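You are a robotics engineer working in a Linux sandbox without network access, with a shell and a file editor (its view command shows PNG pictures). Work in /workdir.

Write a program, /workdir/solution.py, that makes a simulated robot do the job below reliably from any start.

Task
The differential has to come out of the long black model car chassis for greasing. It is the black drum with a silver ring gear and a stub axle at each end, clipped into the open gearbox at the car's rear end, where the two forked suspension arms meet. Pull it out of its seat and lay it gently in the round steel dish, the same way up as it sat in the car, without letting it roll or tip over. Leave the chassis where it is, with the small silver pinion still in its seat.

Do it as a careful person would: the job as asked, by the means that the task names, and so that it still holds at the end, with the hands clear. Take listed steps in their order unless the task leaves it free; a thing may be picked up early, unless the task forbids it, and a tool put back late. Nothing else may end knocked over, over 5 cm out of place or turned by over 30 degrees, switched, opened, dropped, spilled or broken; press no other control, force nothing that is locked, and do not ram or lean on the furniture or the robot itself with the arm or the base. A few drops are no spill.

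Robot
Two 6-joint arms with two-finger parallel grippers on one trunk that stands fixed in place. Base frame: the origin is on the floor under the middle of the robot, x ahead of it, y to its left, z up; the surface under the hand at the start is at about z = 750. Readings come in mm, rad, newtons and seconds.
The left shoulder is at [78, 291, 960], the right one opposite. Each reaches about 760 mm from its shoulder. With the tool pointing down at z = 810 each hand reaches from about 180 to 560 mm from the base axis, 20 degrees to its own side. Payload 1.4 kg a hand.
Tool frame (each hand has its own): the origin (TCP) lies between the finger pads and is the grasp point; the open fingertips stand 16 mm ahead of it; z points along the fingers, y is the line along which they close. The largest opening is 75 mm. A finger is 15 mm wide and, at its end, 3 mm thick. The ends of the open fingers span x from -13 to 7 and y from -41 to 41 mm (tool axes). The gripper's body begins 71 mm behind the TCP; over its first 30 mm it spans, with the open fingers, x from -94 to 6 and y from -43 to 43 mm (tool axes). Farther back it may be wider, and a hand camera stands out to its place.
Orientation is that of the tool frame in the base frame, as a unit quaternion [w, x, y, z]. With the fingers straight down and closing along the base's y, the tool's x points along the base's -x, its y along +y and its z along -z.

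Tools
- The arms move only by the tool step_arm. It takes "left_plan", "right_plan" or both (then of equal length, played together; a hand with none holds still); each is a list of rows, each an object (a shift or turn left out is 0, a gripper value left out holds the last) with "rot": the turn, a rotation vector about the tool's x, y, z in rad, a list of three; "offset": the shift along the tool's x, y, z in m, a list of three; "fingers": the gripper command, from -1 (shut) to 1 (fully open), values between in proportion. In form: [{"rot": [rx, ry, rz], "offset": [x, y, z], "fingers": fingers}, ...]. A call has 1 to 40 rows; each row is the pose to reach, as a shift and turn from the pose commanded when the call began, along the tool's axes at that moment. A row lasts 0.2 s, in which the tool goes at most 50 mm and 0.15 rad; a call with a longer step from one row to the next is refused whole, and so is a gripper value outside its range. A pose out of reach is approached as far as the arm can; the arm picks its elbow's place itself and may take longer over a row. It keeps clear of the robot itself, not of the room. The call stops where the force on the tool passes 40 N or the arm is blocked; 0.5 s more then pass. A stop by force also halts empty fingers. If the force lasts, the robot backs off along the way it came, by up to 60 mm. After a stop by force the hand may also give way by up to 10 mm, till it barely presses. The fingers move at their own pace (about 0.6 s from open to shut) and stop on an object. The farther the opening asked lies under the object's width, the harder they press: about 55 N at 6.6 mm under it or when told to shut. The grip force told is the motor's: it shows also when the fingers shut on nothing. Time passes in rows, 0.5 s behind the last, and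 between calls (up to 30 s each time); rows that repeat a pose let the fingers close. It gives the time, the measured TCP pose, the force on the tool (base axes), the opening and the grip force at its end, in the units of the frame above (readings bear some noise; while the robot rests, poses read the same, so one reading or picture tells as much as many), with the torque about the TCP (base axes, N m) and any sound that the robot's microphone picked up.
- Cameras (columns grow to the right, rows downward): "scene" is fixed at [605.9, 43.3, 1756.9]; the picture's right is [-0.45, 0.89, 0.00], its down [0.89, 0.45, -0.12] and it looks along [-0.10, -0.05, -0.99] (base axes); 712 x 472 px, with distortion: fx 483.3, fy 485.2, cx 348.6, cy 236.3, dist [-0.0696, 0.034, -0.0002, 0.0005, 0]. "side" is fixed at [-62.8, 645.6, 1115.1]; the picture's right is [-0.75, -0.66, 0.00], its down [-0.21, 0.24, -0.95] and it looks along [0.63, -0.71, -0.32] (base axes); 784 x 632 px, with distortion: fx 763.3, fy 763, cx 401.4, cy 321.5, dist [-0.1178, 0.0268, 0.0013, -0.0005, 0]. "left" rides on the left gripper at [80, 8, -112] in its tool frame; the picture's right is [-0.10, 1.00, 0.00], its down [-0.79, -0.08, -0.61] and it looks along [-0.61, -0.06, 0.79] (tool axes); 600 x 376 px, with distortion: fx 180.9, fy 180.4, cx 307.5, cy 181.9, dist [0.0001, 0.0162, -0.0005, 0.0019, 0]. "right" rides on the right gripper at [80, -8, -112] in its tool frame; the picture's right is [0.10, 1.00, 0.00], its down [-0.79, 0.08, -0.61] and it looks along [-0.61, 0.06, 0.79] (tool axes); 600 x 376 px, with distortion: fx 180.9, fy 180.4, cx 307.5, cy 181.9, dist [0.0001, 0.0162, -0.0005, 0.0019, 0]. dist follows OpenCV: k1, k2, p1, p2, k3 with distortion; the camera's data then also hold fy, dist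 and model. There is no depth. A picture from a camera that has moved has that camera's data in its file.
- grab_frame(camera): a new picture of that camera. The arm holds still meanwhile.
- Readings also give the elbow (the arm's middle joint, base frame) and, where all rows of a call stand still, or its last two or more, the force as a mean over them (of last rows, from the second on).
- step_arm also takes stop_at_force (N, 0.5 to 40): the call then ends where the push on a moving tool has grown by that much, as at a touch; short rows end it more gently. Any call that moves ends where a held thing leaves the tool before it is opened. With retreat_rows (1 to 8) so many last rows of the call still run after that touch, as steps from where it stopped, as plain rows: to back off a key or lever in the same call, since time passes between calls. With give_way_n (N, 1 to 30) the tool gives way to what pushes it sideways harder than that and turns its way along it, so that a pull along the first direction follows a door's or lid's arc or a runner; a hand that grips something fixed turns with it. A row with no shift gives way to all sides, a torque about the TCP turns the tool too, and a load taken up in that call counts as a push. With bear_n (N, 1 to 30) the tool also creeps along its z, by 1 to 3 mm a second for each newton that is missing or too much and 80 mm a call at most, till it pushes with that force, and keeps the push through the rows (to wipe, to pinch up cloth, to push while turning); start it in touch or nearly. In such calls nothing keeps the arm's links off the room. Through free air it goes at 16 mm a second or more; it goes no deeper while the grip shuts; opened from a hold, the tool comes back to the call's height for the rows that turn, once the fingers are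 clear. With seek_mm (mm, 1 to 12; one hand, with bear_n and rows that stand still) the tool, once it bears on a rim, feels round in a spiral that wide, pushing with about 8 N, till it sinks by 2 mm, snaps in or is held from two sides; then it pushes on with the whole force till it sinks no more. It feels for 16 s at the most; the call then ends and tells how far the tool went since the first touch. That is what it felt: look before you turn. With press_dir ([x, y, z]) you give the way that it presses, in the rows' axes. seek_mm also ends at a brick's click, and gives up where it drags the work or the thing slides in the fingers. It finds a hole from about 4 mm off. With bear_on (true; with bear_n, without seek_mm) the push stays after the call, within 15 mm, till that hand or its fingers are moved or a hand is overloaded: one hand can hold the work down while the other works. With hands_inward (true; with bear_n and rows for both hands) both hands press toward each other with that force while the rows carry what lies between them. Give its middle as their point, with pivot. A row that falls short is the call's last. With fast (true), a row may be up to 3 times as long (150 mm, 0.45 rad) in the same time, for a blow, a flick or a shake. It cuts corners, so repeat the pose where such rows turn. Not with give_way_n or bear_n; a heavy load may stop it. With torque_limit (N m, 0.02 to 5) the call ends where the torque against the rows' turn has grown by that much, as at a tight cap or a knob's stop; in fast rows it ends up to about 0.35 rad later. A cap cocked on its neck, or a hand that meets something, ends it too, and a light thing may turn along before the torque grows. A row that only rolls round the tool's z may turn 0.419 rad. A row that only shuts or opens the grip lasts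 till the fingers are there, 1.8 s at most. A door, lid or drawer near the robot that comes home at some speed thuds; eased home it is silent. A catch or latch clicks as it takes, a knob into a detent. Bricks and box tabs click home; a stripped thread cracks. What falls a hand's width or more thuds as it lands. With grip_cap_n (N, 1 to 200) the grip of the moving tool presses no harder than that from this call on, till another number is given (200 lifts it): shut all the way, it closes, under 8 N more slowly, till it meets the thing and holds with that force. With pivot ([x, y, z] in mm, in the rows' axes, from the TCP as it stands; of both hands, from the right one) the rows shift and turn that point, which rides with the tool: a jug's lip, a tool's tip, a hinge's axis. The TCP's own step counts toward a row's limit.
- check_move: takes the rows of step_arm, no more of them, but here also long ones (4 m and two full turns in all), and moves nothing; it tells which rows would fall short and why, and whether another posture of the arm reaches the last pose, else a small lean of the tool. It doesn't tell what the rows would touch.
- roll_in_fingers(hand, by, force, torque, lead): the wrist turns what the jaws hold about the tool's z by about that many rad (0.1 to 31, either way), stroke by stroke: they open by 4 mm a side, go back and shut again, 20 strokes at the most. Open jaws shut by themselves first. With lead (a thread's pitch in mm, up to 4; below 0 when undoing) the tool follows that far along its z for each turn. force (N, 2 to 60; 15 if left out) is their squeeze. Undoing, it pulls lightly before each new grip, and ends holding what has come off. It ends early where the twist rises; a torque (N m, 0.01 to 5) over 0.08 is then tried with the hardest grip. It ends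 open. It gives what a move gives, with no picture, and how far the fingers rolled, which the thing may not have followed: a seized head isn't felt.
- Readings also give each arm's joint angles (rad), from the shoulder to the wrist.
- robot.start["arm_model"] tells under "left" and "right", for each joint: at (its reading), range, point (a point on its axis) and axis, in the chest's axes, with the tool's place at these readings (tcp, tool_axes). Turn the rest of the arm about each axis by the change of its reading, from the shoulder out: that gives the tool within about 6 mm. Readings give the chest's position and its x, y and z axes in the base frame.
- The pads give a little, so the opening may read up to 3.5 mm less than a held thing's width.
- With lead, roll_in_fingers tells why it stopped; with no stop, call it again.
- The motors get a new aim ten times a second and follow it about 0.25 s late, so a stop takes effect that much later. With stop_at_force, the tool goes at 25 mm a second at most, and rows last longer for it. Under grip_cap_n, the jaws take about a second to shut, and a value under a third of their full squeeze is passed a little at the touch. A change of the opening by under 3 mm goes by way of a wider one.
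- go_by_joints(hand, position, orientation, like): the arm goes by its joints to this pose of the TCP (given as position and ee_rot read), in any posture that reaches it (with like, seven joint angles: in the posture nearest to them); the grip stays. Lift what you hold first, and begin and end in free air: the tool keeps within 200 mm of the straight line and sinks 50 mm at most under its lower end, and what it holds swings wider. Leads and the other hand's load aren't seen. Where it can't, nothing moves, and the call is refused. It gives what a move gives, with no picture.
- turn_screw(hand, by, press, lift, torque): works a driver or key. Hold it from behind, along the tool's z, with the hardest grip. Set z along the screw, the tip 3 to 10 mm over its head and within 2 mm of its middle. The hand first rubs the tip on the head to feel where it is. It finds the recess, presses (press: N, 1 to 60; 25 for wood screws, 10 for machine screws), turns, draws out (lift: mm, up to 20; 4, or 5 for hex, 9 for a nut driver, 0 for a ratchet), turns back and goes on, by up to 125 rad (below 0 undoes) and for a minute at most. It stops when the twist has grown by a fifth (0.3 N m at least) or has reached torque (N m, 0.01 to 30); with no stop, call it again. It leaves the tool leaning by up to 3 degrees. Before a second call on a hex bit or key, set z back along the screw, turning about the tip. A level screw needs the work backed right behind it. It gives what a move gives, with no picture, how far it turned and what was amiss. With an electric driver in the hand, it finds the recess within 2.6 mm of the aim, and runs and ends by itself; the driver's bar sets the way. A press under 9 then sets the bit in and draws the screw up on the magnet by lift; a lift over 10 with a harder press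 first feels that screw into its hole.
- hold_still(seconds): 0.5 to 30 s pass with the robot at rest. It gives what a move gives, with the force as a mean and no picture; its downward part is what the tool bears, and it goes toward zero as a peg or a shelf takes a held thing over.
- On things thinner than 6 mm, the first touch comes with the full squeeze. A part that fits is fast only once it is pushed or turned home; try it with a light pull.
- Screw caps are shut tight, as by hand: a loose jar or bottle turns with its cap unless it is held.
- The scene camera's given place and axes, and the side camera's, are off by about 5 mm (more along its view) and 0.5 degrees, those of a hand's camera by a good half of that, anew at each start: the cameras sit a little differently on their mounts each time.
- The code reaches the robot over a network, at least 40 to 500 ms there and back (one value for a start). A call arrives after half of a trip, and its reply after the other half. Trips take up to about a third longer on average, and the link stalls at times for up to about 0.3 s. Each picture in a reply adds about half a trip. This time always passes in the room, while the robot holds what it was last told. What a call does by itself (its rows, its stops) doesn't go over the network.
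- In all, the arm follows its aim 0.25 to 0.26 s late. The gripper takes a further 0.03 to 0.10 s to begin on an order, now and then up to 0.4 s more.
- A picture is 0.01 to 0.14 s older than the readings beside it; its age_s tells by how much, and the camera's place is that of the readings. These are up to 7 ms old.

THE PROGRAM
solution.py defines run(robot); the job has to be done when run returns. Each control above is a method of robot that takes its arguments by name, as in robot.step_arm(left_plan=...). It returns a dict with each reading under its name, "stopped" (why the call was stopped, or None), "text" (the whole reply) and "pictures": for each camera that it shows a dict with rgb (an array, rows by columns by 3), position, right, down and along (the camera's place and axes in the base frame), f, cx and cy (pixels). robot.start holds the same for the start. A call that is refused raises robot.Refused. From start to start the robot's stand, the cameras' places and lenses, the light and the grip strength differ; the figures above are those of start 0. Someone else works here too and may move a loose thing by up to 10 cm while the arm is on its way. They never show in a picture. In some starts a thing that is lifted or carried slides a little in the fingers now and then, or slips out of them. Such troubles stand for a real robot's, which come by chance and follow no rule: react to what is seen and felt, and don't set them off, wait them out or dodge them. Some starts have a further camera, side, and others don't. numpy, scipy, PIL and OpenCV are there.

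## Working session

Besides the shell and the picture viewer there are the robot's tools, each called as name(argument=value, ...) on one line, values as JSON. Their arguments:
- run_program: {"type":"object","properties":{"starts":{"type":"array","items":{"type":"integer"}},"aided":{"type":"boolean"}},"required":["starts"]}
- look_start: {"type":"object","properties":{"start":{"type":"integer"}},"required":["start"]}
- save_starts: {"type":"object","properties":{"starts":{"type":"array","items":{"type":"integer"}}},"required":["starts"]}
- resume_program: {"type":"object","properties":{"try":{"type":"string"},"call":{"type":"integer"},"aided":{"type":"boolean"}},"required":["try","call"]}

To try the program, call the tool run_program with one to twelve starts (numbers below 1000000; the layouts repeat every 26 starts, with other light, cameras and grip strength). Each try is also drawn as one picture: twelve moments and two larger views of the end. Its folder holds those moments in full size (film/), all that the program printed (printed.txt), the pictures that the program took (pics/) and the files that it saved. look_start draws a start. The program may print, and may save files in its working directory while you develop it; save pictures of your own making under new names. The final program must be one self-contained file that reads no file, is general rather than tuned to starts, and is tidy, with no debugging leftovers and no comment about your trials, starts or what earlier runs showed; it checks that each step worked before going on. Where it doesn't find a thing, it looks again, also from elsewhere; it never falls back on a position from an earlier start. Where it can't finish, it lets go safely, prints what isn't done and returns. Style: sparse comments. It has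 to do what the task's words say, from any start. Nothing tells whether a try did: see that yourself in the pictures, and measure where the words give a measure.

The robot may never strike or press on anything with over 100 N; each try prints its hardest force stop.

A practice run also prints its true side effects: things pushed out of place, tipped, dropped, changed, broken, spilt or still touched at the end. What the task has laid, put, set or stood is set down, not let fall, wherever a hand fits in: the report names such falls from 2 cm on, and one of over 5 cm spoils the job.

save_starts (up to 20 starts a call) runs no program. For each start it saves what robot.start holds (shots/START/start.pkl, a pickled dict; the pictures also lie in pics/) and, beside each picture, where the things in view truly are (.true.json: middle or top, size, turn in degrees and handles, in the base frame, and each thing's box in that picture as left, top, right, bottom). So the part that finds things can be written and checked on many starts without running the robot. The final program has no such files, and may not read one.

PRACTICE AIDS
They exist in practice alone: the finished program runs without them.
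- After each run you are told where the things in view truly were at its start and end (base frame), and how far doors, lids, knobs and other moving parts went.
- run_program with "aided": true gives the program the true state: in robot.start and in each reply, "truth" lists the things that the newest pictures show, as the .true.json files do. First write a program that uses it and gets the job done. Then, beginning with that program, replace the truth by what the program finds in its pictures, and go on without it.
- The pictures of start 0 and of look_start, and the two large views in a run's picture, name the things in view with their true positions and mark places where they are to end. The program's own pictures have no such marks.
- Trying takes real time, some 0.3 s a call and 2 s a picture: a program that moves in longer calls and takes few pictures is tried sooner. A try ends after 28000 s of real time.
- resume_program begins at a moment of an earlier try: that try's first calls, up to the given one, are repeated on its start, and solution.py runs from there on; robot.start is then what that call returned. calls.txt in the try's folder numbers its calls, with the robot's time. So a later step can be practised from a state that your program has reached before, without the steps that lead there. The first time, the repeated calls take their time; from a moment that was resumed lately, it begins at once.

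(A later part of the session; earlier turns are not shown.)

run_program(starts=[243,230], aided=true)

```text
start 243: the program ran to its end; ended at 121 s after 75 calls; force stops 0; side effects: none; picture: runs/060_start243/film.png
truly, at the start (base frame, mm): model car chassis middle [642.0, 70.0, 766.0], turned -90.0 degrees; steel parts dish middle [330.0, 250.0, 760.0], turned -90.0 degrees; steel washer middle [327.0, 276.0, 755.0], turned -50.0 degrees; steel washer middle [348.0, 272.0, 755.0], turned -90.0 degrees; right suspension arm middle [452.0, 21.0, 779.0], turned to -0.0 degrees (shut 0.0, open 22.0); left suspension arm middle [453.0, 117.0, 777.0], turned to -0.0 degrees (shut 0.0, open 22.0); crown gear middle [456.0, 75.0, 782.0], turned to -0.0 degrees (shut 0.0, open 360.0); differential middle [456.0, 72.0, 782.0], turned -90.0 degrees; pinion shaft middle [481.0, 71.0, 782.0], turned to -0.0 degrees (shut 0.0, open 360.0); pinion in its bearings middle [482.0, 71.0, 782.0], turned -90.0 degrees; small screwdriver middle [536.0, 414.0, 758.0], turned 7.0 degrees; 2 mm black hex key middle [600.0, 175.0, 751.0], turned -102.0 degrees; drive shaft middle [528.0, -290.0, 753.0], turned -94.0 degrees; hub carrier middle [468.0, -364.0, 766.0], turned -70.0 degrees; 3 mm silver hex key middle [512.0, 459.0, 751.0], turned -10.0 degrees; drive shaft middle [550.0, -290.0, 753.0], turned -84.0 degrees
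truly, at the end (base frame, mm): model car chassis middle [641.0, 70.0, 766.0], turned -90.0 degrees; steel parts dish middle [330.0, 250.0, 760.0], turned -90.0 degrees; steel washer middle [327.0, 276.0, 755.0], turned -50.0 degrees; crown gear middle [335.0, 253.0, 769.0], turned to 4.1 degrees (shut 0.0, open 360.0); differential middle [335.0, 250.0, 768.0], turned -90.0 degrees; steel washer middle [348.0, 272.0, 755.0], turned -90.0 degrees; small screwdriver middle [536.0, 414.0, 758.0], turned 7.0 degrees; 3 mm silver hex key middle [512.0, 459.0, 751.0], turned -10.0 degrees; left suspension arm middle [452.0, 117.0, 777.0], turned to -0.0 degrees (shut 0.0, open 22.0); hub carrier middle [468.0, -364.0, 766.0], turned -70.0 degrees; right suspension arm middle [451.0, 21.0, 779.0], turned to -0.0 degrees (shut 0.0, open 22.0); drive shaft middle [528.0, -290.0, 753.0], turned -94.0 degrees; hub carrier middle [467.0, -412.0, 766.0], turned -120.0 degrees; drive shaft middle [550.0, -290.0, 753.0], turned -84.0 degrees; pinion shaft middle [481.0, 71.0, 782.0], turned to 7.5 degrees (shut 0.0, open 360.0); pinion in its bearings middle [482.0, 71.0, 782.0], turned -90.0 degrees
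truly, parts that move: right suspension arm turns from 0 (shut) to 22 (open) degrees: -0 at the start, -0 to -0 on the way, -0 at the end; left suspension arm turns from 0 (shut) to 22 (open) degrees: -0 at the start, -0 to -0 on the way, -0 at the end; crown gear turns from 0 (shut) to 360 (open) degrees: -0 at the start, -0.1 to 4.1 on the way, 4.1 at the end; pinion shaft turns from 0 (shut) to 360 (open) degrees: -0 at the start, -0.2 to 7.5 on the way, 7.5 at the end
The differential lies in the dish.

start 230: the program ran to its end; ended at 96 s after 72 calls; force stops 0; side effects: none; picture: runs/060_start230/film.png
truly, at the start (base frame, mm): model car chassis middle [642.0, 20.0, 766.0], turned -90.0 degrees; steel parts dish middle [330.0, 200.0, 760.0], turned -90.0 degrees; steel washer middle [348.0, 222.0, 755.0], turned -90.0 degrees; steel washer middle [327.0, 226.0, 755.0], turned -50.0 degrees; right suspension arm middle [452.0, -28.0, 779.0], turned to -0.0 degrees (shut 0.0, open 22.0); left suspension arm middle [453.0, 67.0, 777.0], turned to -0.0 degrees (shut 0.0, open 22.0); differential middle [456.0, 22.0, 782.0], turned -90.0 degrees; crown gear middle [456.0, 25.0, 782.0], turned to -0.0 degrees (shut 0.0, open 360.0); pinion shaft middle [481.0, 21.0, 782.0], turned to -0.0 degrees (shut 0.0, open 360.0); pinion in its bearings middle [482.0, 21.0, 782.0], turned -90.0 degrees; small screwdriver middle [535.0, 364.0, 758.0], turned 7.0 degrees; 2 mm black hex key middle [600.0, 125.0, 751.0], turned -102.0 degrees; 3 mm silver hex key middle [512.0, 409.0, 751.0], turned -10.0 degrees; white cap middle [610.0, 311.0, 758.0], turned 39.0 degrees; thread lock tube middle [629.0, 288.0, 756.0], turned 39.0 degrees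; cocktail stick middle [673.0, 292.0, 751.0], turned -18.0 degrees
truly, at the end (base frame, mm): model car chassis middle [642.0, 21.0, 766.0], turned -90.0 degrees; steel parts dish middle [330.0, 200.0, 760.0], turned -90.0 degrees; steel washer middle [327.0, 226.0, 755.0], turned -50.0 degrees; crown gear middle [333.0, 203.0, 769.0], turned to 1.2 degrees (shut 0.0, open 360.0); steel washer middle [348.0, 222.0, 755.0], turned -90.0 degrees; differential middle [333.0, 200.0, 768.0], turned -90.0 degrees; small screwdriver middle [535.0, 364.0, 758.0], turned 7.0 degrees; 3 mm silver hex key middle [512.0, 409.0, 751.0], turned -10.0 degrees; right suspension arm middle [451.0, -27.0, 779.0], turned to -0.0 degrees (shut 0.0, open 22.0); hub carrier middle [468.0, -414.0, 766.0], turned -70.0 degrees; left suspension arm middle [453.0, 68.0, 777.0], turned to -0.0 degrees (shut 0.0, open 22.0); drive shaft middle [528.0, -340.0, 753.0], turned -94.0 degrees; pinion shaft middle [481.0, 22.0, 782.0], turned to -0.7 degrees (shut 0.0, open 360.0); pinion in its bearings middle [482.0, 22.0, 782.0], turned -90.0 degrees; drive shaft middle [550.0, -340.0, 753.0], turned -84.0 degrees; white cap middle [610.0, 311.0, 758.0], turned 39.0 degrees
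truly, parts that move: right suspension arm turns from 0 (shut) to 22 (open) degrees: -0 at the start, -0 to -0 on the way, -0 at the end; left suspension arm turns from 0 (shut) to 22 (open) degrees: -0 at the start, -0 to -0 on the way, -0 at the end; crown gear turns from 0 (shut) to 360 (open) degrees: -0 at the start, -0.2 to 1.2 on the way, 1.2 at the end; pinion shaft turns from 0 (shut) to 360 (open) degrees: -0 at the start, -0.7 to -0 on the way, -0.7 at the end; parts scale tare button slides from 0 (shut) to 2 (open) mm: -0 at the start, -0 to -0 on the way, -0 at the end
The differential lies in the dish.
```

```bash
cd /workdir; cp dev/final_2.py solution.py; md5sum solution.py dev/final_2.py; wc solution.py dev/p*.py | tail -40; ls; ls runs 2>/dev/null | tail -5
```

```text
01f8b2e0f255e95f5521176b80682f1a  solution.py
01f8b2e0f255e95f5521176b80682f1a  dev/final_2.py
    38    345   1935 dev/p0_head.py
    36    321   1812 dev/p0_head_h.py
    38    345   1935 dev/p0_head_i.py
    27    213   1284 dev/p0_old.py
   357   2423  17571 dev/p1_b.py
   374   2570  18686 dev/p1_c.py
   374   2570  18687 dev/p1_d.py
   392   2667  19337 dev/p1_e.py
   393   2677  19442 dev/p1_f.py
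   394   2674  19417 dev/p1_g.py
   241   1611  11524 dev/p1_old.py
   400   2682  19521 dev/p1_vision.py
   399   2674  19462 dev/p1_vision_h.py
   400   2682  19521 dev/p1_vision_i.py
   160    898   7551 dev/p2_arm.py
   154    867   7266 dev/p2_arm_h.py
   160    898   7551 dev/p2_arm_i.py
   146    853   7004 dev/p2_b.py
   153    885   7311 dev/p2_c.py
   159    944   7765 dev/p2_d.py
   154    867   7266 dev/p2_e.py
   154    867   7266 dev/p2_f.py
   154    867   7266 dev/p2_g.py
   139    836   6841 dev/p2_old.py
   368   1919  16472 dev/p3_b.py
   445   2439  20612 dev/p3_c.py
   468   2592  21773 dev/p3_d.py
   512   2875  24190 dev/p3_e.py
   522   2961  24809 dev/p3_f.py
   530   2988  25038 dev/p3_g.py
   580   3412  28321 dev/p3_job.py
   566   3232  27080 dev/p3_job_h.py
   580   3412  28321 dev/p3_job_i.py
   145    745   6337 dev/p3_old.py
    21     77    992 dev/probe.py
    76    254   4430 dev/proto1.py
    33     79   1906 dev/proto2.py
    53    161   3213 dev/proto3.py
    18    134    903 dev/pulltest.py
 11589  70811 559572 total
dev
pics
runs
shots
solution.py
start0
059_start239
059_start240
059_start243
060_start230
060_start243
```

```bash
cd /workdir/dev; cat p3_job.py
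```

```text
PARK = {'left': shift(290, 330, 880) @ turn('z', 70) @ DOWN, 'right': shift(270, -200, 880) @ turn('z', -60) @ DOWN}
# Tool poses in the frame of the differential: the left hand grips the axle's ends, the right one
# presses its shut fingers on the block behind the gearbox.
GRIP = turn('y', -20) @ DOWN @ shift(-1, 0, -9)
HOLD = shift(-35, -2, 5) @ turn('z', 31) @ turn('y', -58) @ turn('z', -88) @ DOWN @ shift(0, 0, -FINGERTIP)
WAIT = shift(-35, -90, 35) @ HOLD
GRIP_GAP = 69
# The pull leans forward, as the soft wrist drifts back; more so when no clip guides the bearings.
CLIPPED_PULL, LOOSE_PULL = (1, 0, 4), (2.4, 0, 4)
# Where a loose differential can be taken across its axle: place along it, opening, reach below it, merit.
CROSS_GRIPS = [(6, 47, 8, 3), (6, 39, 7, 1), (-8, 33, 6, 2), (27.5, 26, 9, 1), (-26, 24, 6, 0)]
GEAR_DOWN_GRIPS = [(6, 47, 7, 3), (6, 39, 7, 1), (-6, 33, 6, 2), (-28, 26, 9, 2)]
DISH_LEANS, TABLE_LEANS = (4, 36), (-20, 36)  # how far the hand may lean back as it puts the differential down
# In the dish it lies on its ring gear and the far stub axle, so it is put down partly tilted and tips the rest.
LAY, TIP = shift(0, 3, 0) @ turn('x', 9), turn('x', 8)
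# Lying so, it rolls like a cone: by about this many degrees for each that its axle swings.
ROLL_PER_YAW = -2.7
SLIP_LAG = 28  # how far the hand moves on before a slip stops it


def on_car(place):
    return place[0] > -68 and abs(place[1]) < 55


class Job:
    """Each step gives the next one, or None when the job is done."""

    def __init__(self, robot):
        self.robot = robot
        self.left, self.right = Arm(robot, 'left'), Arm(robot, 'right')
        self.troubles = 0  # since the differential was last picked up
        self.misses = 0  # grips tried on it where it lies
        self.chassis = self.dish = self.clearing = self.before = None
        self.touch = None  # the right hand's aim at its first touch, while it presses on the car
        self.held = None  # the left tool in the differential's frame, while that is carried
        self.loose = None  # the differential's last known frame, once it has been pulled at
        self.perch = np.eye(4)  # its unrolled frame from the seat's, while it is on the car
        self.roll_known, self.roll_odds = True, 1.0 * (ROLLS == 0)
        self.skew = np.eye(4)

    def do(self):
        step = self.get_ready
        for _ in range(150):
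            try:
                step = step()
            except (Trouble, self.robot.Refused) as trouble:
                self.troubles += 1
                if self.troubles > 11:
                    raise
                print(f'Trying again, as {trouble}.')
                note('TROUBLE', trouble, truth=1)  # DBG
                step = self.recover
            if step is None:
                return
        raise Trouble('the differential does not come to lie upright')

    def recover(self):
        self.draw_back()
        if self.chassis is None:
            return self.get_ready
        if self.held is None:
            return self.pull_out if self.loose is None else self.find_loose
        self.carry(self.clearing, self.best_lay(TABLE_LEANS))
        self.find_dish()
        return self.put_down()

    def get_ready(self):
        for arm in (self.left, self.right):
            arm.move(PARK[arm.side], gap=OPEN)
            for offset in ((40, 0, 0), (0, -40, -20), (0, 40, -20)):
                if arm.calibrate():
                    break
                arm.move(shift(*offset) @ PARK[arm.side])
        self.park()
        return self.pull_out

    def park(self):
        for arm in (self.left, self.right):
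            if apart(arm.aim, PARK[arm.side]) > 1:
                arm.move(PARK[arm.side])

    def fixed_view(self, camera='scene'):
        return View(self.robot.grab_frame(camera=camera)['pictures'][camera])

    def views(self):
        for camera in ('scene', 'side'):
            if camera in self.robot.start['pictures']:
                yield self.fixed_view(camera)
        back = self.left.aim
        for y in (260, 100):
            self.left.move(shift(330, y, 900) @ turn('y', -5) @ DOWN, 15)
            view = self.left.look()
            self.left.move(back, 15)
            yield view

    def survey(self, search, name):
        for view in self.views():
            found = search(view)
            if found is not None:
                note('found', name, SCORE, fmt(found))  # DBG
                return found
        raise Trouble(f'no camera finds the {name}')

    def align(self, seat):
        self.skew = pose(seat[:3, :3] @ self.chassis[:3, :3].T, seat[:3, 3] - self.chassis[:3, 3])

    def as_seen(self, frame):
        """A frame from the fixed cameras, roughly as the left hand sees it."""
        return pose(self.skew[:3, :3] @ frame[:3, :3], frame[:3, 3] + self.skew[:3, 3])

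    def find_dish(self):
        middle = shift(430, 150, RIM_HEIGHT)
        self.dish = self.survey(lambda view: search_dish(view, middle, 330), 'dish')
        if self.clearing is None or apart(self.dish, self.clearing) < 100:
            self.clearing = self.survey(search_clearing, 'room on the table')

    def home_in(self, see, frame, target, stages):
        """Brings the left hand down on a target in stages, each until it is seen to be over it."""
        left, stalled = self.left, 0
        for height, slack in stages:
            for tries in range(7):
                goal, before = frame @ shift(0, 0, height) @ target(), left.pose[2, 3]
                left.steer(goal, 15 if height > 20 else 4)
                lack = left.pose[2, 3] - goal[2, 3]
                stalled = stalled + lack if lack > max(0.6 * (before - goal[2, 3]), 0) else 0
                if stalled > 14:
                    raise Trouble('something is in the way of the left hand')
                frame = see(frame)
                off = (inv(frame) @ left.pose @ inv(target()))[:3, 3]
                if norm(off[:2] * [0.7, 1]) < slack * (1 + tries / 5) and off[2] - height < 2 + height / 3:
                    break
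            else:
                raise Trouble('the left hand does not settle on its place')
        return frame

    def pull_out(self):
        left, right = self.left, self.right
        if self.loose is None:
            self.before = self.fixed_view()
        self.find_dish()
        self.chassis = rough = self.survey(search_chassis, 'chassis')
        higher = 12 * (self.troubles % 3)

        right.move(rough @ shift(-10, -20, 90 + higher) @ HOLD, gap=0)
        block = right.find_chassis(rough)
        for height in (55, 25):
            right.steer(block @ shift(0, -5, height) @ HOLD)
            block = right.see_chassis(block)
        right.steer(block @ WAIT, 25)

        left.move(rough @ shift(0, 0, 77 + higher) @ GRIP, gap=GRIP_GAP)
        seat = left.find_chassis(rough)
        self.align(seat)
        stages = ((47, 6), (26, 2.5), (17, 1.5), (8, 2), (0, 1.8))
        seat = self.home_in(self.see_perched, seat @ self.perch, lambda: GRIP, stages) @ inv(self.perch)
        left.clasp(ALONG_AXLE)
        seat = left.see_chassis(seat)
        note('GRIP', left.gap, fmt(inv(seat @ self.perch) @ left.pose @ inv(GRIP)), truth=1)  # DBG
        grip = inv(seat) @ left.pose

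        if self.chassis_moved(10, 4):
            raise Trouble('the chassis has been moved')
        self.hold_chassis(block)
        pull = CLIPPED_PULL if self.loose is None else LOOSE_PULL
        self.loose = seat @ self.perch @ turn('y', 0 if self.loose is None else roll_of(self.loose))
        held = inv(self.loose) @ seat @ grip
        seat = self.unclip(seat, grip, pull)
        self.held = held
        self.clear_right()
        left.steer(seat @ shift(0, 0, 35 - self.perch[2, 3]) @ grip, 6)
        self.align(left.see_chassis(seat))
        return self.put_down()

    def see_perched(self, guess):
        """The differential's frame on the black car, by way of the chassis's edges."""
        return self.left.see_chassis(guess @ inv(self.perch)) @ self.perch

    def chassis_moved(self, distance, angle):
        was, now = self.chassis, search_chassis(self.fixed_view())
        note('again', SCORE['car'], fmt(inv(was) @ now) if now is not None else None)  # DBG
        if now is None:
            return False
        return apart(was, now) > distance or abs(yaw_of(inv(was) @ now)) > angle

    def hold_chassis(self, block):
        """Presses the chassis down with the right hand."""
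        right = self.right
        for place in ((-15, -20, 16), (0, 0, 8)):
            right.steer(block @ shift(*place) @ HOLD)
            block = right.see_chassis(block)
        right.steer(block @ shift(0, 0, -5) @ HOLD, 3)
        self.touch = right.aim
        right.play([self.touch @ right.flex([0, 0, -force]) for force in (1, 2, 3, 4, 5, 6, 6)])
        off = (inv(block) @ right.pose @ inv(HOLD))[:3, 3]
        note('PRESS', off.round(1))  # DBG
        if norm(off[:2]) > 12 or off[2] < -18:
            raise Trouble('the right hand has missed the block')

    def clear_right(self):
        """Takes the right hand off the car sideways, between the left hand and the robot's body."""
        start, self.touch = shift(0, 0, 10) @ self.right.aim if self.touch is None else self.touch, None
        via = [(start, 5), (shift(0, -20, 14) @ start, 7), (shift(0, -90, 40) @ start, 30)]
        self.right.move(shift(-30, -120, 45) @ start, via=via)

    def unclip(self, seat, grip, pull):
        left = self.left
        gripped, low = left.aim, left.pose[2, 3]
        try:
            for _ in range(12):
                left.move(shift(*seat[:3, :3] @ pull) @ left.aim, 2)
                note('pull', round(left.pose[2, 3] - low, 1))  # DBG
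                if left.pose[2, 3] > low + 5:
                    break
            else:
                raise Trouble('the differential does not come out')
            left.steer(seat @ shift(0, 0, 20) @ grip, 4)
            seat = left.see_chassis(seat)
            if not left.holds() or (inv(seat) @ left.pose @ inv(grip))[2, 3] < 8:
                raise Trouble('the differential has not come out')
        except Trouble:
            if left.holds():
                left.move(gripped, 2)
            raise
        return seat

    def see_dish(self, guess):
        """The dish's frame; also follows the differential, should it slide in the fingers."""
        left = self.left
        if not left.holds():
            raise Trouble('the differential has slipped out')
        view = left.look()
        carried = self.carried()
        seen, score = fit_differential([view], carried, (2, 1, 2, 1, 1))
        if score > 0.3:
            slide, ray = seen[:3, 3] - carried[:3, 3], unit(carried[:3, 3] - view.T[:3, 3])
            self.held = inv(shift(*(slide - ray * (slide @ ray))) @ carried) @ left.pose
        view.hide(apply(inv(left.mount) @ inv(self.held), list(product((-8, 8), (-31, 31), (-8, 8)))))
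        return left.see_dish(view, guess)

    def best_lay(self, leans):
        """The pose nearest to upright in which the hand can put the differential down."""
        for rise, roll in product((0, -10, 10, -20, 20, -35, 35), sorted(range(-180, 180, 3), key=abs)):
            lay = LAY @ turn('x', rise) @ turn('y', roll)
            x, y, z = np.degrees(np.arcsin(np.clip((lay @ self.held)[2, :3], -1, 1)))
            if leans[0] < -x < leans[1] and abs(y) < 12 and z < 0:
                return lay
        raise Trouble('the differential sits askew in the fingers')

    def put_down(self):
        """The step that fits the present grip: into the dish only if it ends upright there."""
        sure = self.roll_known and self.left.widths == ALONG_AXLE
        return self.lay_down if sure and abs(roll_of(self.best_lay(DISH_LEANS))) < 7 else self.set_aside

    def carried(self):
        return self.left.pose @ inv(self.held)

    def carry(self, place, lay):
        """Carries the differential low over a place; gives that place's frame, turned so that the arm reaches."""
        left, height = self.left, self.as_seen(self.dish)[2, 3] + 31
        for yaw in (0, -30, 30, 180, 150, 210, -60, 60, 120, 240, -90, 90):
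            frame = self.as_seen(place) @ turn('z', yaw)
            target = frame @ lay @ self.held
            if abs(yaw_of(target)) < 105 and left.reaches(shift(0, 0, 42) @ target, shift(-12, 0, -20) @ target):
                break
        else:
            raise Trouble('the place to put the differential is out of reach')
        note('yaw', yaw, roll_of(lay))  # DBG
        self.leave_car()
        if place is self.clearing and apart(frame, self.carried()) < 40:
            height = frame[2, 3] + 16
        self.lift(height)
        left.steer(shift(0, 0, height - frame[2, 3]) @ target, 9)
        return frame

    def leave_car(self):
        """Takes the differential the shortest way off the car, which is backward."""
        left, seat = self.left, self.as_seen(self.chassis)
        for back, height in ((82, 35), (95, 19)):
            x, y, _ = (inv(seat) @ self.carried())[:3, 3]
            if x > 5 - back and y < 110:
                self.lift(seat[2, 3] + height)
                left.steer(shift(*apply(seat, (-back, y, height)) - self.carried()[:3, 3]) @ left.pose, 9)

    def lift(self, height):
        for _ in range(2):
            lack = height - self.carried()[2, 3]
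            if lack > 3:
                self.left.rise(lack, 6)

    def let_go(self):
        """Opens the fingers and draws them away, on the side that the differential does not tip to."""
        left, laid = self.left, self.carried()
        self.loose, self.held, self.perch = unrolled(laid) @ TIP @ turn('y', roll_of(laid)), None, None
        self.misses = 0
        left.grip(min(left.gap + 16, OPEN))
        left.move(shift(*(-3 * self.loose[:3, 1] + (0, 0, 14))) @ left.aim, 3)
        left.rise(40)

    def see_laid(self, view):
        seen, score = fit_differential([view], self.loose, (8, 8, 5, 25, 2))
        if score < 0.3:
            raise Trouble('the differential is not where it was laid')
        self.came_to_rest(seen)

    def lay_down(self):
        left, lay = self.left, self.best_lay(DISH_LEANS)
        expected = self.carry(self.dish, lay)
        dish = self.see_dish(expected)
        moved = (dish - expected)[:2, 3]
        note('moved', norm(moved))  # DBG
        if norm(moved) > 35:
            self.dish = shift(*moved, 0) @ self.dish
            return self.lay_down
        dish = self.home_in(self.see_dish, dish, lambda: lay @ self.held, ((28, 6), (14, 3), (6, 3)))
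        left.touch_down((dish @ lay @ self.held)[2, 3])
        dish = self.see_dish(dish)
        laid = inv(dish) @ self.carried()
        note('laid', fmt(laid), truth=1)  # DBG
        if norm(laid[:2, 3]) > 16 or laid[2, 3] > 8:
            raise Trouble("the differential has not come down on the dish's floor")
        self.let_go()

        view = left.look()
        dish = left.see_dish(view, dish)
        self.see_laid(view)
        inside = (inv(dish) @ self.loose)[:3, 3]
        if norm(inside[:2]) > 25 or inside[2] > 8 or abs(roll_of(self.loose)) > 27:
            raise Trouble('the differential has rolled away')
        left.rise(30)
        self.park()
        return self.check_chassis

    def came_to_rest(self, frame, fallen=False):
        """Reckons how far the differential has rolled since it left the fingers."""
        swing = wrap(yaw_of(frame) - yaw_of(self.loose))
        rolled = ROLL_PER_YAW * swing
        if fallen:  # a fall also swings it without rolling, so the path of its gear counts too
            chord = (apply(frame, GEAR) - apply(self.loose, GEAR)) @ turn('z', yaw_of(frame) - swing / 2)[:3, 0]
            rolled = 0.4 * rolled + 0.65 * np.degrees(chord / np.sinc(swing / 360) / GEAR_RADIUS)
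        if apart(frame, self.loose) > 12:
            self.misses = 0
        self.loose, self.perch = frame @ turn('y', roll_of(self.loose) + rolled), None
        note('rest', fmt(frame), 'rolled', rolled, roll_of(self.loose), truth=1)  # DBG

    def follow(self, frame, view=None, slack=4):
        """The differential's frame off the car, near a guess."""
        seen, score = fit_differential([view or self.left.look()], frame, (slack, slack, slack, 4, 0.7))
        if score < 0.05:
            raise Trouble('the left camera has lost the differential')
        self.loose = seen @ turn('y', roll_of(self.loose))
        return seen

    def look_over(self, place, yaw):
        """A view of a place from above with the left hand so turned, or None if that is out of reach."""
        for lean in (0, 15, 30, 45):
            above = shift(*place) @ turn('z', yaw) @ shift(lean, 0, 75 + 10 * (self.troubles % 2))
            if self.left.reaches(above @ turn('y', -lean) @ DOWN):
                self.left.move(above @ turn('y', -lean) @ DOWN, gap=OPEN)
                return self.left.look()
        return None

    def find_loose(self):
        """Looks for the differential where the scene has changed since the start."""
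        self.robot.hold_still(seconds=2)
        last = np.r_[self.loose[:2, 3] - self.skew[:2, 3], LYING_HEIGHT + 5]
        places = search_changes(self.before, self.fixed_view(), shift(*last))
        note('changes', np.round(places).tolist(), SCORE['heat'], truth=1)  # DBG
        self.find_dish()
        self.roll_known, self.roll_odds = False, gaussian_filter1d(self.roll_odds, 45, mode='wrap')
        seat = self.as_seen(self.chassis)
        found, score = seat, 0.15
        for yaw, place in product((0, 65, -50, -95), places + [last]):
            guess = self.as_seen(shift(*place) @ shift(0, 0, 20 * on_car(apply(inv(self.chassis), place))))
            view = self.look_over(guess[:3, 3], yaw) if score < 0.4 else None
            if view is not None:
                match = fit_differential([view], guess, (16, 16, 12, 180, 25))
                found, score = max((found, score), match, key=lambda f: f[1])
        if on_car((inv(seat) @ found)[:3, 3]):
            return self.inspect_car(found)
        self.came_to_rest(found, fallen=True)
        handy = apart(found, self.as_seen(self.clearing)) < 35 and abs(wrap(yaw_of(found), 180)) < 35
        return self.read_roll if handy and self.troubles < 2 else self.fetch

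    def inspect_car(self, guess):
        """Finds how the differential lies on the car, from views that the chassis's edges tie together."""
        seat, views = self.as_seen(self.chassis), []
        for yaw in (45, 0, -30, -60):
            view = self.look_over(guess[:3, 3], yaw)
            seen = view and fit_chassis(view, seat)
            if seen is not None:
                view.T = inv(seen) @ view.T
                views.append(view)
        note('views', views=[(v.lens, v.T, v.hidden) for v in views], guess=inv(seat) @ guess)  # DBG
        if not views:
            raise Trouble('the left camera does not find the chassis')
        perch, score = fit_differential(views, inv(seat) @ guess, (12, 12, 8, 180, 20))
        note('PERCH', len(views), score, perch[:3, 3].round(1), yaw_of(perch), rise_of(perch), truth=2)  # DBG
        seated = norm(perch[:3, 3]) < 14 and perch[1, 1] > np.cos(np.radians(25))
        if score < (-0.1 if seated else 0.08):
            raise Trouble('the differential is not to be found')
        run_in = perch[0, 3] - (inv(seat) @ self.loose)[0, 3]  # it rolls as it runs down into its seat
        rolled = np.clip(8 * run_in, -60, 60) * (seated and abs(run_in) > 4)
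        self.perch, self.loose = perch, seat @ perch @ turn('y', roll_of(self.loose) + rolled)
        if not seated:
            return self.fetch
        self.draw_back()
        return self.pull_out

    def pick_up(self, grips, gap, widths, to_ground=False):
        """Takes the loose differential with the first of these grips that the arm reaches."""
        left, frame = self.left, unrolled(self.loose)
        for spare, grip in product((25, 10), grips):
            target = frame @ grip
            above, below = shift(0, 0, 60) @ target, shift(-10, 0, -12) @ target
            if abs(yaw_of(target)) < 105 and left.reaches(above, below, spare=spare):
                break
        else:
            raise Trouble('the differential lies out of reach')
        note('plan grip', fmt(target @ DOWN))  # DBG
        left.move(shift(0, 0, 65) @ target, gap=gap)
        if self.perch is None:
            see, frame = self.follow, self.follow(frame, slack=14)
        else:
            see, frame = self.see_perched, left.find_chassis(frame @ inv(self.perch)) @ self.perch
        frame = self.home_in(see, frame, lambda: grip, ((40, 6), (22, 3), (10, 2.5)))
        goal = shift(0, 0, -1) @ frame @ grip
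        for _ in range(2):
            left.steer(goal, 3)
            if left.pose[2, 3] > goal[2, 3] + 7.5:
                raise Trouble('something is in the way of the left hand')
            if left.force[2] > 6:
                left.rise(2)
                break
        if to_ground:
            left.touch_down(goal[2, 3])
        note('PICK', fmt(inv(frame) @ left.pose @ inv(grip)), truth=1)  # DBG
        left.clasp(widths)
        note('clasped', left.gap, truth=1)  # DBG
        self.held = turn('y', -roll_of(self.loose)) @ grip
        self.troubles = 0

    def cross_grips(self, y, depth):
        """Grips across the axle at this place: the most upright first, and last those that need it seen end on."""
        place = shift(0, y, 0) @ turn('x', -rise_of(self.loose))
        sides = sorted((90, -90), key=lambda side: abs(wrap(yaw_of(self.loose) + side)))
        grips = [place @ turn('z', side) @ turn('y', -lean) @ DOWN @ shift(3, 0, depth - FINGERTIP)
                 for lean in (0, 14, -14, 25, -25) for side in sides]
        if self.perch is None:
            grips.sort(key=lambda grip: max(abs(unit((grip @ self.left.mount)[:3, 3])[1]), 0.87))
        return grips

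    def end_grips(self):
        """Grips on the axle's ends, first those that leave the wrist room to turn the differential upright."""
        flip = 180 * (abs(wrap(yaw_of(self.loose))) > 90)
        best = 20 - roll_of(self.loose) * (-1 if flip else 1)
        leans = sorted(range(-16, 33, 6), key=lambda lean: abs(lean - best))
        return [turn('z', flip) @ turn('y', -lean) @ DOWN @ shift(0, 0, -10) for lean in leans]

    def fetch(self):
        """Takes the differential where the fingers have the most room, and never with the dish's wall between them."""
        frame, off_car = unrolled(self.loose), self.perch is None
        car, dish = apply(self.as_seen(self.chassis), CAR_POINTS), self.as_seen(self.dish)
        if off_car and apart(dish, frame) < 120:
            with suppress(Trouble):
                dish = self.left.see_dish(self.left.look(), dish)
        holds = [(merit, self.cross_grips(y, depth), gap, ACROSS_AXLE, off_car and y < -20 and rise_of(frame) > 8)
                 for y, gap, depth, merit in (CROSS_GRIPS if rise_of(frame) > -12 else GEAR_DOWN_GRIPS)]
        holds += [(1, self.end_grips(), OPEN - 2, ALONG_AXLE)] * off_car

        def room(hold):
            merit, grips, gap = hold[:3]
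            fingers, swept = [apply(frame @ grips[0], list(product((-9, -3, 3), ys * (gap / 2 + 3), (-8, 0, 8, 16))))
                              for ys in (np.array([-1, 1]), np.linspace(-1, 1, 21))]
            x, y, z = apply(inv(dish), swept).T
            to_rim = max(RIM_RADIUS - np.hypot(x, y).max(), np.hypot(x, y).min() - RIM_RADIUS, z.min())
            return min(cdist(fingers, car).min(), to_rim, 9) + merit

        note('fetch', self.misses, [round(room(h)) for h in holds], (inv(dish) @ frame)[:3, 3].round())  # DBG
        holds = sorted(holds, key=room, reverse=True)[:max(sum(room(hold) > 2 for hold in holds), 2)]
        self.misses += 1
        self.pick_up(*holds[(self.misses - 1) % len(holds)][1:])
        if off_car and apart(dish, frame) > RIM_RADIUS:
            self.slide_free(frame, np.vstack([car, apply(dish, RIM[:, :3])]))
        return self.put_down()

    def slide_free(self, frame, obstacles):
        """Slides the differential over the table, out from under a rim or an arm that lifting it would hook."""
        axle = apply(frame, [(0, y, 0) for y in range(-30, 31, 5)])[:, :2]

        def room(slide):
            return np.mean([min(cdist(axle + share * slide, obstacles[:, :2]).min(), 20) for share in (0.3, 0.6, 1)])

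        slide = max(circle_points(22, 0)[:, :2], key=room)
        note('slide', slide.round(), room(0 * slide), room(slide), truth=1)  # DBG
        if room(0 * slide) < min(14, room(slide) - 3):
            self.left.move(shift(*slide, 3) @ self.left.aim, 3)
            note('slid', truth=1)  # DBG

    def put_on_table(self):
        left, lay = self.left, self.best_lay(TABLE_LEANS)
        target = self.carry(self.clearing, lay) @ lay @ self.held
        for _ in range(2):
            left.steer(shift(0, 0, 14) @ target, 6)
        left.touch_down(target[2, 3])
        note('aside', fmt(inv(target) @ left.pose), truth=1)  # DBG
        self.let_go()

    def set_aside(self):
        """Puts the differential on the bare table, as far toward upright as the wrist turns."""
        self.put_on_table()
        return self.read_roll

    def read_roll(self):
        """Finds which way up the differential lies, from the angle at which the table shows through its slot."""
        left, sights = self.left, []
        above = shift(*self.loose[:3, 3]) @ turn('z', wrap(yaw_of(self.loose), 180)) @ shift(0, 0, 44)
        left.move(above @ DOWN, gap=OPEN)
        self.see_laid(left.look())
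        for lean in (-15, -5, 6, 16, 25, 34):
            left.move(above @ shift(6 - lean, 0, 0) @ turn('y', -lean) @ DOWN, 20)
            view = left.look()
            self.follow(self.loose, view, 6)
            sights.append(slot_light(view, self.loose))
        seen = any(light > SLOT_LIT for _, light in sights)
        odds = weigh_rolls(self.roll_odds, sights)
        error = ROLLS[odds.argmax()]
        if seen or not self.roll_known or abs(error) > 20:
            self.loose, self.roll_known, self.roll_odds = self.loose @ turn('y', error), seen, np.roll(odds, -error)
        note('ROLL', roll_of(self.loose), seen, truth=1)  # DBG
        note('sights', [(round(a), round(100 * np.nan_to_num(l, nan=-1))) for a, l in sights])  # DBG
        return self.regrip

    def regrip(self):
        self.pick_up(self.end_grips(), OPEN - 2, ALONG_AXLE)
        return self.put_down()

    def draw_back(self):
        """Brings the hands clear after trouble."""
        left, right = self.left, self.right
        if apart(right.aim, PARK['right']) > 50:
            if self.chassis is not None and right.aim[1, 3] > self.chassis[1, 3] - 70:
                self.clear_right()
            right.move(PARK['right'])
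        if self.held is not None:
            if left.holds():
                return self.lift(self.as_seen(self.dish)[2, 3] + 31)
            self.loose, self.held = left.pose_before(SLIP_LAG) @ inv(self.held), None
        left.grip(max(left.gap, min(left.widths[1] + 6, GRIP_GAP)))
        left.rise(np.clip(SEAT_HEIGHT + 65 + self.skew[2, 3] - left.pose[2, 3], 0, 70), 8)
        self.park()

    def check_chassis(self):
        view = self.fixed_view()
        seat = search_chassis(view)
        note('end', seat is not None and (apart(seat, self.chassis), gleams(view, seat, PINION)), truth=1)  # DBG
        if seat is None or apart(seat, self.chassis) > 30:
            print('Not done: the chassis is not seen where it was.')
        elif not gleams(view, seat, PINION):
            print('Not done: the pinion is not seen in its seat.')
        else:
            print('The differential lies in the dish.')

    def give_up(self):
        """Puts down what is held and brings the hands clear."""
        with suppress(Trouble, self.robot.Refused):
            self.draw_back()
            if self.held is not None:
                self.put_on_table()
                self.park()


def run(robot):
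    job = Job(robot)
    try:
        job.do()
    except (Trouble, robot.Refused) as trouble:
        print(f'Not done: the differential is not laid in the dish, as {trouble}.')
        job.give_up()
```

```bash
cd /workdir/runs/059_start243; ls; ls film | head -20; cat printed.txt; wc calls.txt; for f in *.txt *.json; do echo "== $f"; [ "$f" != calls.txt ] && head -c 2500 $f; done; ls pics | tail -8
```

```text
calls.txt
film
film.png
pics
printed.txt
solution.py
00_0s.png
01_31s.png
02_75s.png
03_113s.png
04_188s.png
05_275s.png
06_360s.png
07_438s.png
08_520s.png
09_607s.png
10_749s.png
11_870s.png
Trying again, as the left arm stopped in row 10 (left hand): the held thing left the tool.
Trying again, as the left arm stopped in row 7 (left hand): the held thing left the tool.
Trying again, as the left arm stopped in row 3 (left hand): the held thing left the tool.
Trying again, as the left arm stopped in row 7 (left hand): the held thing left the tool.
The differential lies in the dish.
  588  2352 12568 calls.txt
== calls.txt
== printed.txt
Trying again, as the left arm stopped in row 10 (left hand): the held thing left the tool.
Trying again, as the left arm stopped in row 7 (left hand): the held thing left the tool.
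Trying again, as the left arm stopped in row 3 (left hand): the held thing left the tool.
Trying again, as the left arm stopped in row 7 (left hand): the held thing left the tool.
The differential lies in the dish.
== *.json
626_left.json
626_left.png
633_left.json
633_left.png
637_left.json
637_left.png
640_scene.json
640_scene.pnghead: cannot open '*.json' for reading: No such file or directory
```

```bash
cd /workdir/dev; cat p0_head.py; cat p2_arm.py
```

```text
"""Takes the differential out of the model car and lays it in the steel dish (lengths in mm)."""
from contextlib import suppress
from itertools import product

import cv2
import numpy as np
from numpy.linalg import inv, norm
from scipy.ndimage import gaussian_filter1d, map_coordinates
from scipy.spatial.distance import cdist
from scipy.spatial.transform import Rotation

SCORE = {}  # DBG
TABLE = 750
SEAT_HEIGHT = TABLE + 32
RIM_HEIGHT = TABLE + 20
RIM_RADIUS, FLOOR_RADIUS, DISH_DEPTH = 51, 41.5, 17
FOOT_RADIUS, FOOT_DEPTH = 45, 18.5
LYING_HEIGHT = TABLE + 14
ALONG_AXLE, ACROSS_AXLE = (58.7, 63.7), (7.3, 36)  # the openings of a good grip
GEAR, GEAR_RADIUS = (0, 7, 0), 16.5
SLOT_ANGLE = -55  # of the slot in the stub beside the gear, round the axle from straight up
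SLOT_LIT = 0.35  # the share of the table's light from which the slot counts as seen
PINION = (24, 0)  # where it gleams in the gearbox
OPEN, FINGERTIP = 75, 16
JOINT_STIFFNESS = 1000 * np.array([80, 80, 80, 80, 10, 10, 10])  # N mm / rad

# The differential's parts as they look: from and to along the axle (the gear at +y), radius, shade.
DARK, GROUND, SILVER = 0, 1, 2
PARTS = [(-29.7, -18.4, 3.9, DARK), (-18.4, -13.1, 5, SILVER), (-13.1, -8, 4.4, DARK), (-8, 6, 10.4, DARK),
         (6, 8.5, 16.5, SILVER), (8.5, 11.4, 15.7, SILVER), (11.4, 18, 5, SILVER), (18, 29.7, 3.9, DARK)]

# The car's shape, from the middle of the seated differential: x to the nose, y left, z up.
SILHOUETTE = [(-61, 57), (36, 57), (36, 90), (266, 90), (294, 66), (303, 28), (438, 17), (438, -18),
              (303, -33), (294, -68), (266, -93), (36, -93), (36, -60), (-61, -60)]
WINDOW = [(152, 17), (212, 17), (212, -23), (152, -23)]
# The tops of the suspension arms, the block and the gearbox: start, end, 0.
RIDGES = [(60, 10, -2, -35, 60, -1, 0), (60, -12, -2, -41, -69, 1, 0), (-62, -9, 0, 30, -17, 4, 0),
          (-62, 9, 0, 30, 17, 4, 0), (-45, 0, 5, 30, 0, 5, 0)]


DOWN = turn('y', 180)


class Trouble(Exception):
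    """A step didn't work."""


class Arm:
    """One arm. Poses are in the frame of its own readings, which is a little off the room's."""

    def __init__(self, robot, side):
        self.robot, self.side = robot, side
        self.model = robot.start['arm_model'][side]
        self.take(robot.start)
        self.aim, self.earlier, self.widths = self.pose, self.pose, (0, 0)
        self.told_mount = self.mount = inv(self.pose) @ View(robot.start['pictures'][side]).T

    def take(self, reading):
        w, x, y, z = reading[self.side + '_ee_rot']
        self.pose = pose(Rotation.from_quat([x, y, z, w]).as_matrix(), reading[self.side + '_position'])
        self.gap, self.force = reading[self.side + '_finger_gap'], reading[self.side + '_ft_force']
        self.joints = np.array(reading[self.side + '_joint angles'])

    def plan(self, poses, gap=None):
        rows = []
        for T in poses:
            x = untwist(inv(self.aim) @ T)
            rows.append({'rot': x[:3].tolist(), 'offset': (x[3:] / 1000).tolist()})
            if gap is not None:
                rows[-1]['fingers'] = float(min(2 * gap / OPEN - 1, 1))
        return {self.side + '_plan': rows}

    def reaches(self, *poses, spare=25):
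        """Whether the arm takes these poses with length and turn to spare; its readings fail near full stretch."""
        farther = [shift(*spare * unit(T[:2, 3] - self.model['point'][0][:2]), 0) @ T @ turn('z', angle)
                   for T, angle in zip(poses, (6, -6))]
        return 'short' not in self.robot.check_move(**self.plan(list(poses) + farther))['text']

    def play(self, poses, gap=None):
        reply = self.robot.step_arm(**self.plan(poses, gap))
        self.earlier = self.pose
        self.take(reply)
        self.aim = self.pose if reply['stopped'] or 'out of reach' in reply['text'] else poses[-1]
        if reply['stopped']:
            raise Trouble(f"the {self.side} arm {reply['stopped'].split(';')[0]}")

    def pose_before(self, distance):
        """The pose so far back along the last move."""
        way = untwist(inv(self.pose) @ self.earlier)
        return self.pose @ twist(way * distance / max(norm(way[3:]), distance))

    def move(self, target, step=30, gap=None, via=()):
        poses = [self.aim]
        for goal, pace in [*via, (target, step)]:
            start, x = poses[-1], untwist(inv(poses[-1]) @ goal)
            count = int(max(norm(x[3:]) / pace, norm(x[:3]) / 0.12)) + 1
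            poses += [start @ twist(x * (i + 1) / count) for i in range(count)]
        poses = poses[1:] + [target]
        for first in range(0, len(poses), 40):
            self.play(poses[first:first + 40], gap)

    def steer(self, target, step=15):
        """Moves the aim by what the measured pose lacks, which makes up for the soft joints."""
        self.move(pose(target[:3, :3] @ self.pose[:3, :3].T @ self.aim[:3, :3],
                       self.aim[:3, 3] + target[:3, 3] - self.pose[:3, 3]), step)

    def rise(self, height, step=15):
        self.move(shift(0, 0, height) @ self.aim, step)

    def grip(self, gap):
        self.play([self.aim] * 5, gap)

    def clasp(self, widths):
        """Shuts the fingers on something whose width lies in this range."""
        self.widths = widths
        self.grip(0)
        if not self.holds():
            raise Trouble('the fingers have missed their hold')

    def holds(self):
        return self.widths[0] < self.gap < self.widths[1]

    def touch_down(self, floor):
        """Lowers the hand until it stops following, as expected at this height, and eases off."""
        stalled, resting = 0, self.aim
        while stalled < (2 if self.pose[2, 3] < floor + 2.5 else 6):
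            before = self.pose[2, 3]
            if before < floor - 25:
                raise Trouble('the hand feels no ground')
            self.rise(-2, 1)
            stalled = stalled + 1 if before - self.pose[2, 3] < 0.6 else 0
            resting = resting if stalled else self.aim
            note('lower', self.pose[2, 3] - floor, stalled)  # DBG
        self.move(resting, 2)

    def forward(self, joints):
        T, m = np.eye(4), self.model
        for axis, point, angle in zip(m['axis'], m['point'], joints - m['at']):
            rot = Rotation.from_rotvec(np.multiply(axis, angle)).as_matrix()
            T = T @ pose(rot, point - rot @ point)
        return T @ pose(np.transpose(m['tool_axes']), m['tcp'])

    def flex(self, force):
        """The change of aim that makes the resting fingertips exert this force and no other."""
        here, tip = self.forward(self.joints), (0, 0, FINGERTIP)
        levers = [(apply(self.forward(self.joints + e), tip) - apply(here, tip)) / 1e-4 for e in np.eye(7) * 1e-4]
        return inv(here) @ self.forward(self.joints + np.dot(levers, force) / JOINT_STIFFNESS)

    def look(self):
        view = View(self.robot.grab_frame(camera=self.side)['pictures'][self.side])
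        self.pose = view.T @ inv(self.told_mount)
        view.T = self.pose @ self.mount
        for corners in self.fingers() + [list(product((-94, 6), (-55, 55), (-62, -100)))]:
            view.hide(apply(inv(self.mount), corners))
        return view

    def fingers(self):
        outlines = [np.add(c, [0, sign * self.gap / 2, 0]) for c, sign in zip(FINGER_EDGES, (-1, 1))]
        return outlines if self.side == 'left' else [c[::-1] * [1, -1, 1] for c in outlines]

    def calibrate(self):
        """Finds how the camera sits on the hand, from the open fingers against the table."""
        model = np.vstack([edge_points(np.c_[c[:-1], c[1:], np.zeros(len(c) - 1)], 3) for c in self.fingers()])
        view = self.look()
        view.hidden[:] = False
        T = inv(self.told_mount)
        for distance in (5, 0):
            T, agree = best_fit(view, around(T, distance), model, finger_edges, (8, 5, 3, 2), [0.005] * 3 + [2.5] * 3)
        note('cal', self.side, agree.mean(), fmt(inv(self.told_mount) @ inv(T)))  # DBG
        if agree.mean() < 0.7:
            return False
        self.mount = inv(T)
        return True

    def find_chassis(self, guess):
        seat = fit_chassis(self.look(), guess)
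        if seat is None:
            raise Trouble(f'the {self.side} camera does not find the chassis')
        return seat

    def see_chassis(self, guess):
        """The seat's frame within a few millimetres of where it was last seen."""
        view = self.look()
        near = inv(view.T) @ guess
        T, agree = best_fit(view, around(near, 4), CAR, dark_edges, (5, 4, 3, 2), [0.012] * 3 + [4] * 3)
        note('car', self.side, 'near', agree.sum(), fmt(inv(view.T @ T) @ self.pose)[3:], fmt(inv(near) @ T), T=T, mount=self.mount)  # DBG
        if agree.sum() < (130 if self.side == 'left' else 80) or apart(T, near) > 10:
            raise Trouble(f'the {self.side} camera has lost the chassis')
        return view.T @ T

    def see_dish(self, view, guess):
        """The rim's frame, turned like the guess, wherever the dish stands in view."""
        guesses = [guess, search_dish(view, guess, 160, range(-24, 25, 6))]
        found, score = max((fit_dish(view, g) for g in guesses if g is not None), key=lambda f: f[1])
        note('dish', SCORE['dish'], score, fmt(inv(found) @ self.pose)[3:], fmt(inv(guess) @ found), T=inv(view.T) @ found, mount=self.mount)  # DBG
        if score < 0.35:
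            raise Trouble(f'the {self.side} camera has lost the dish')
        return pose(guess[:3, :3], found[:3, 3])
```

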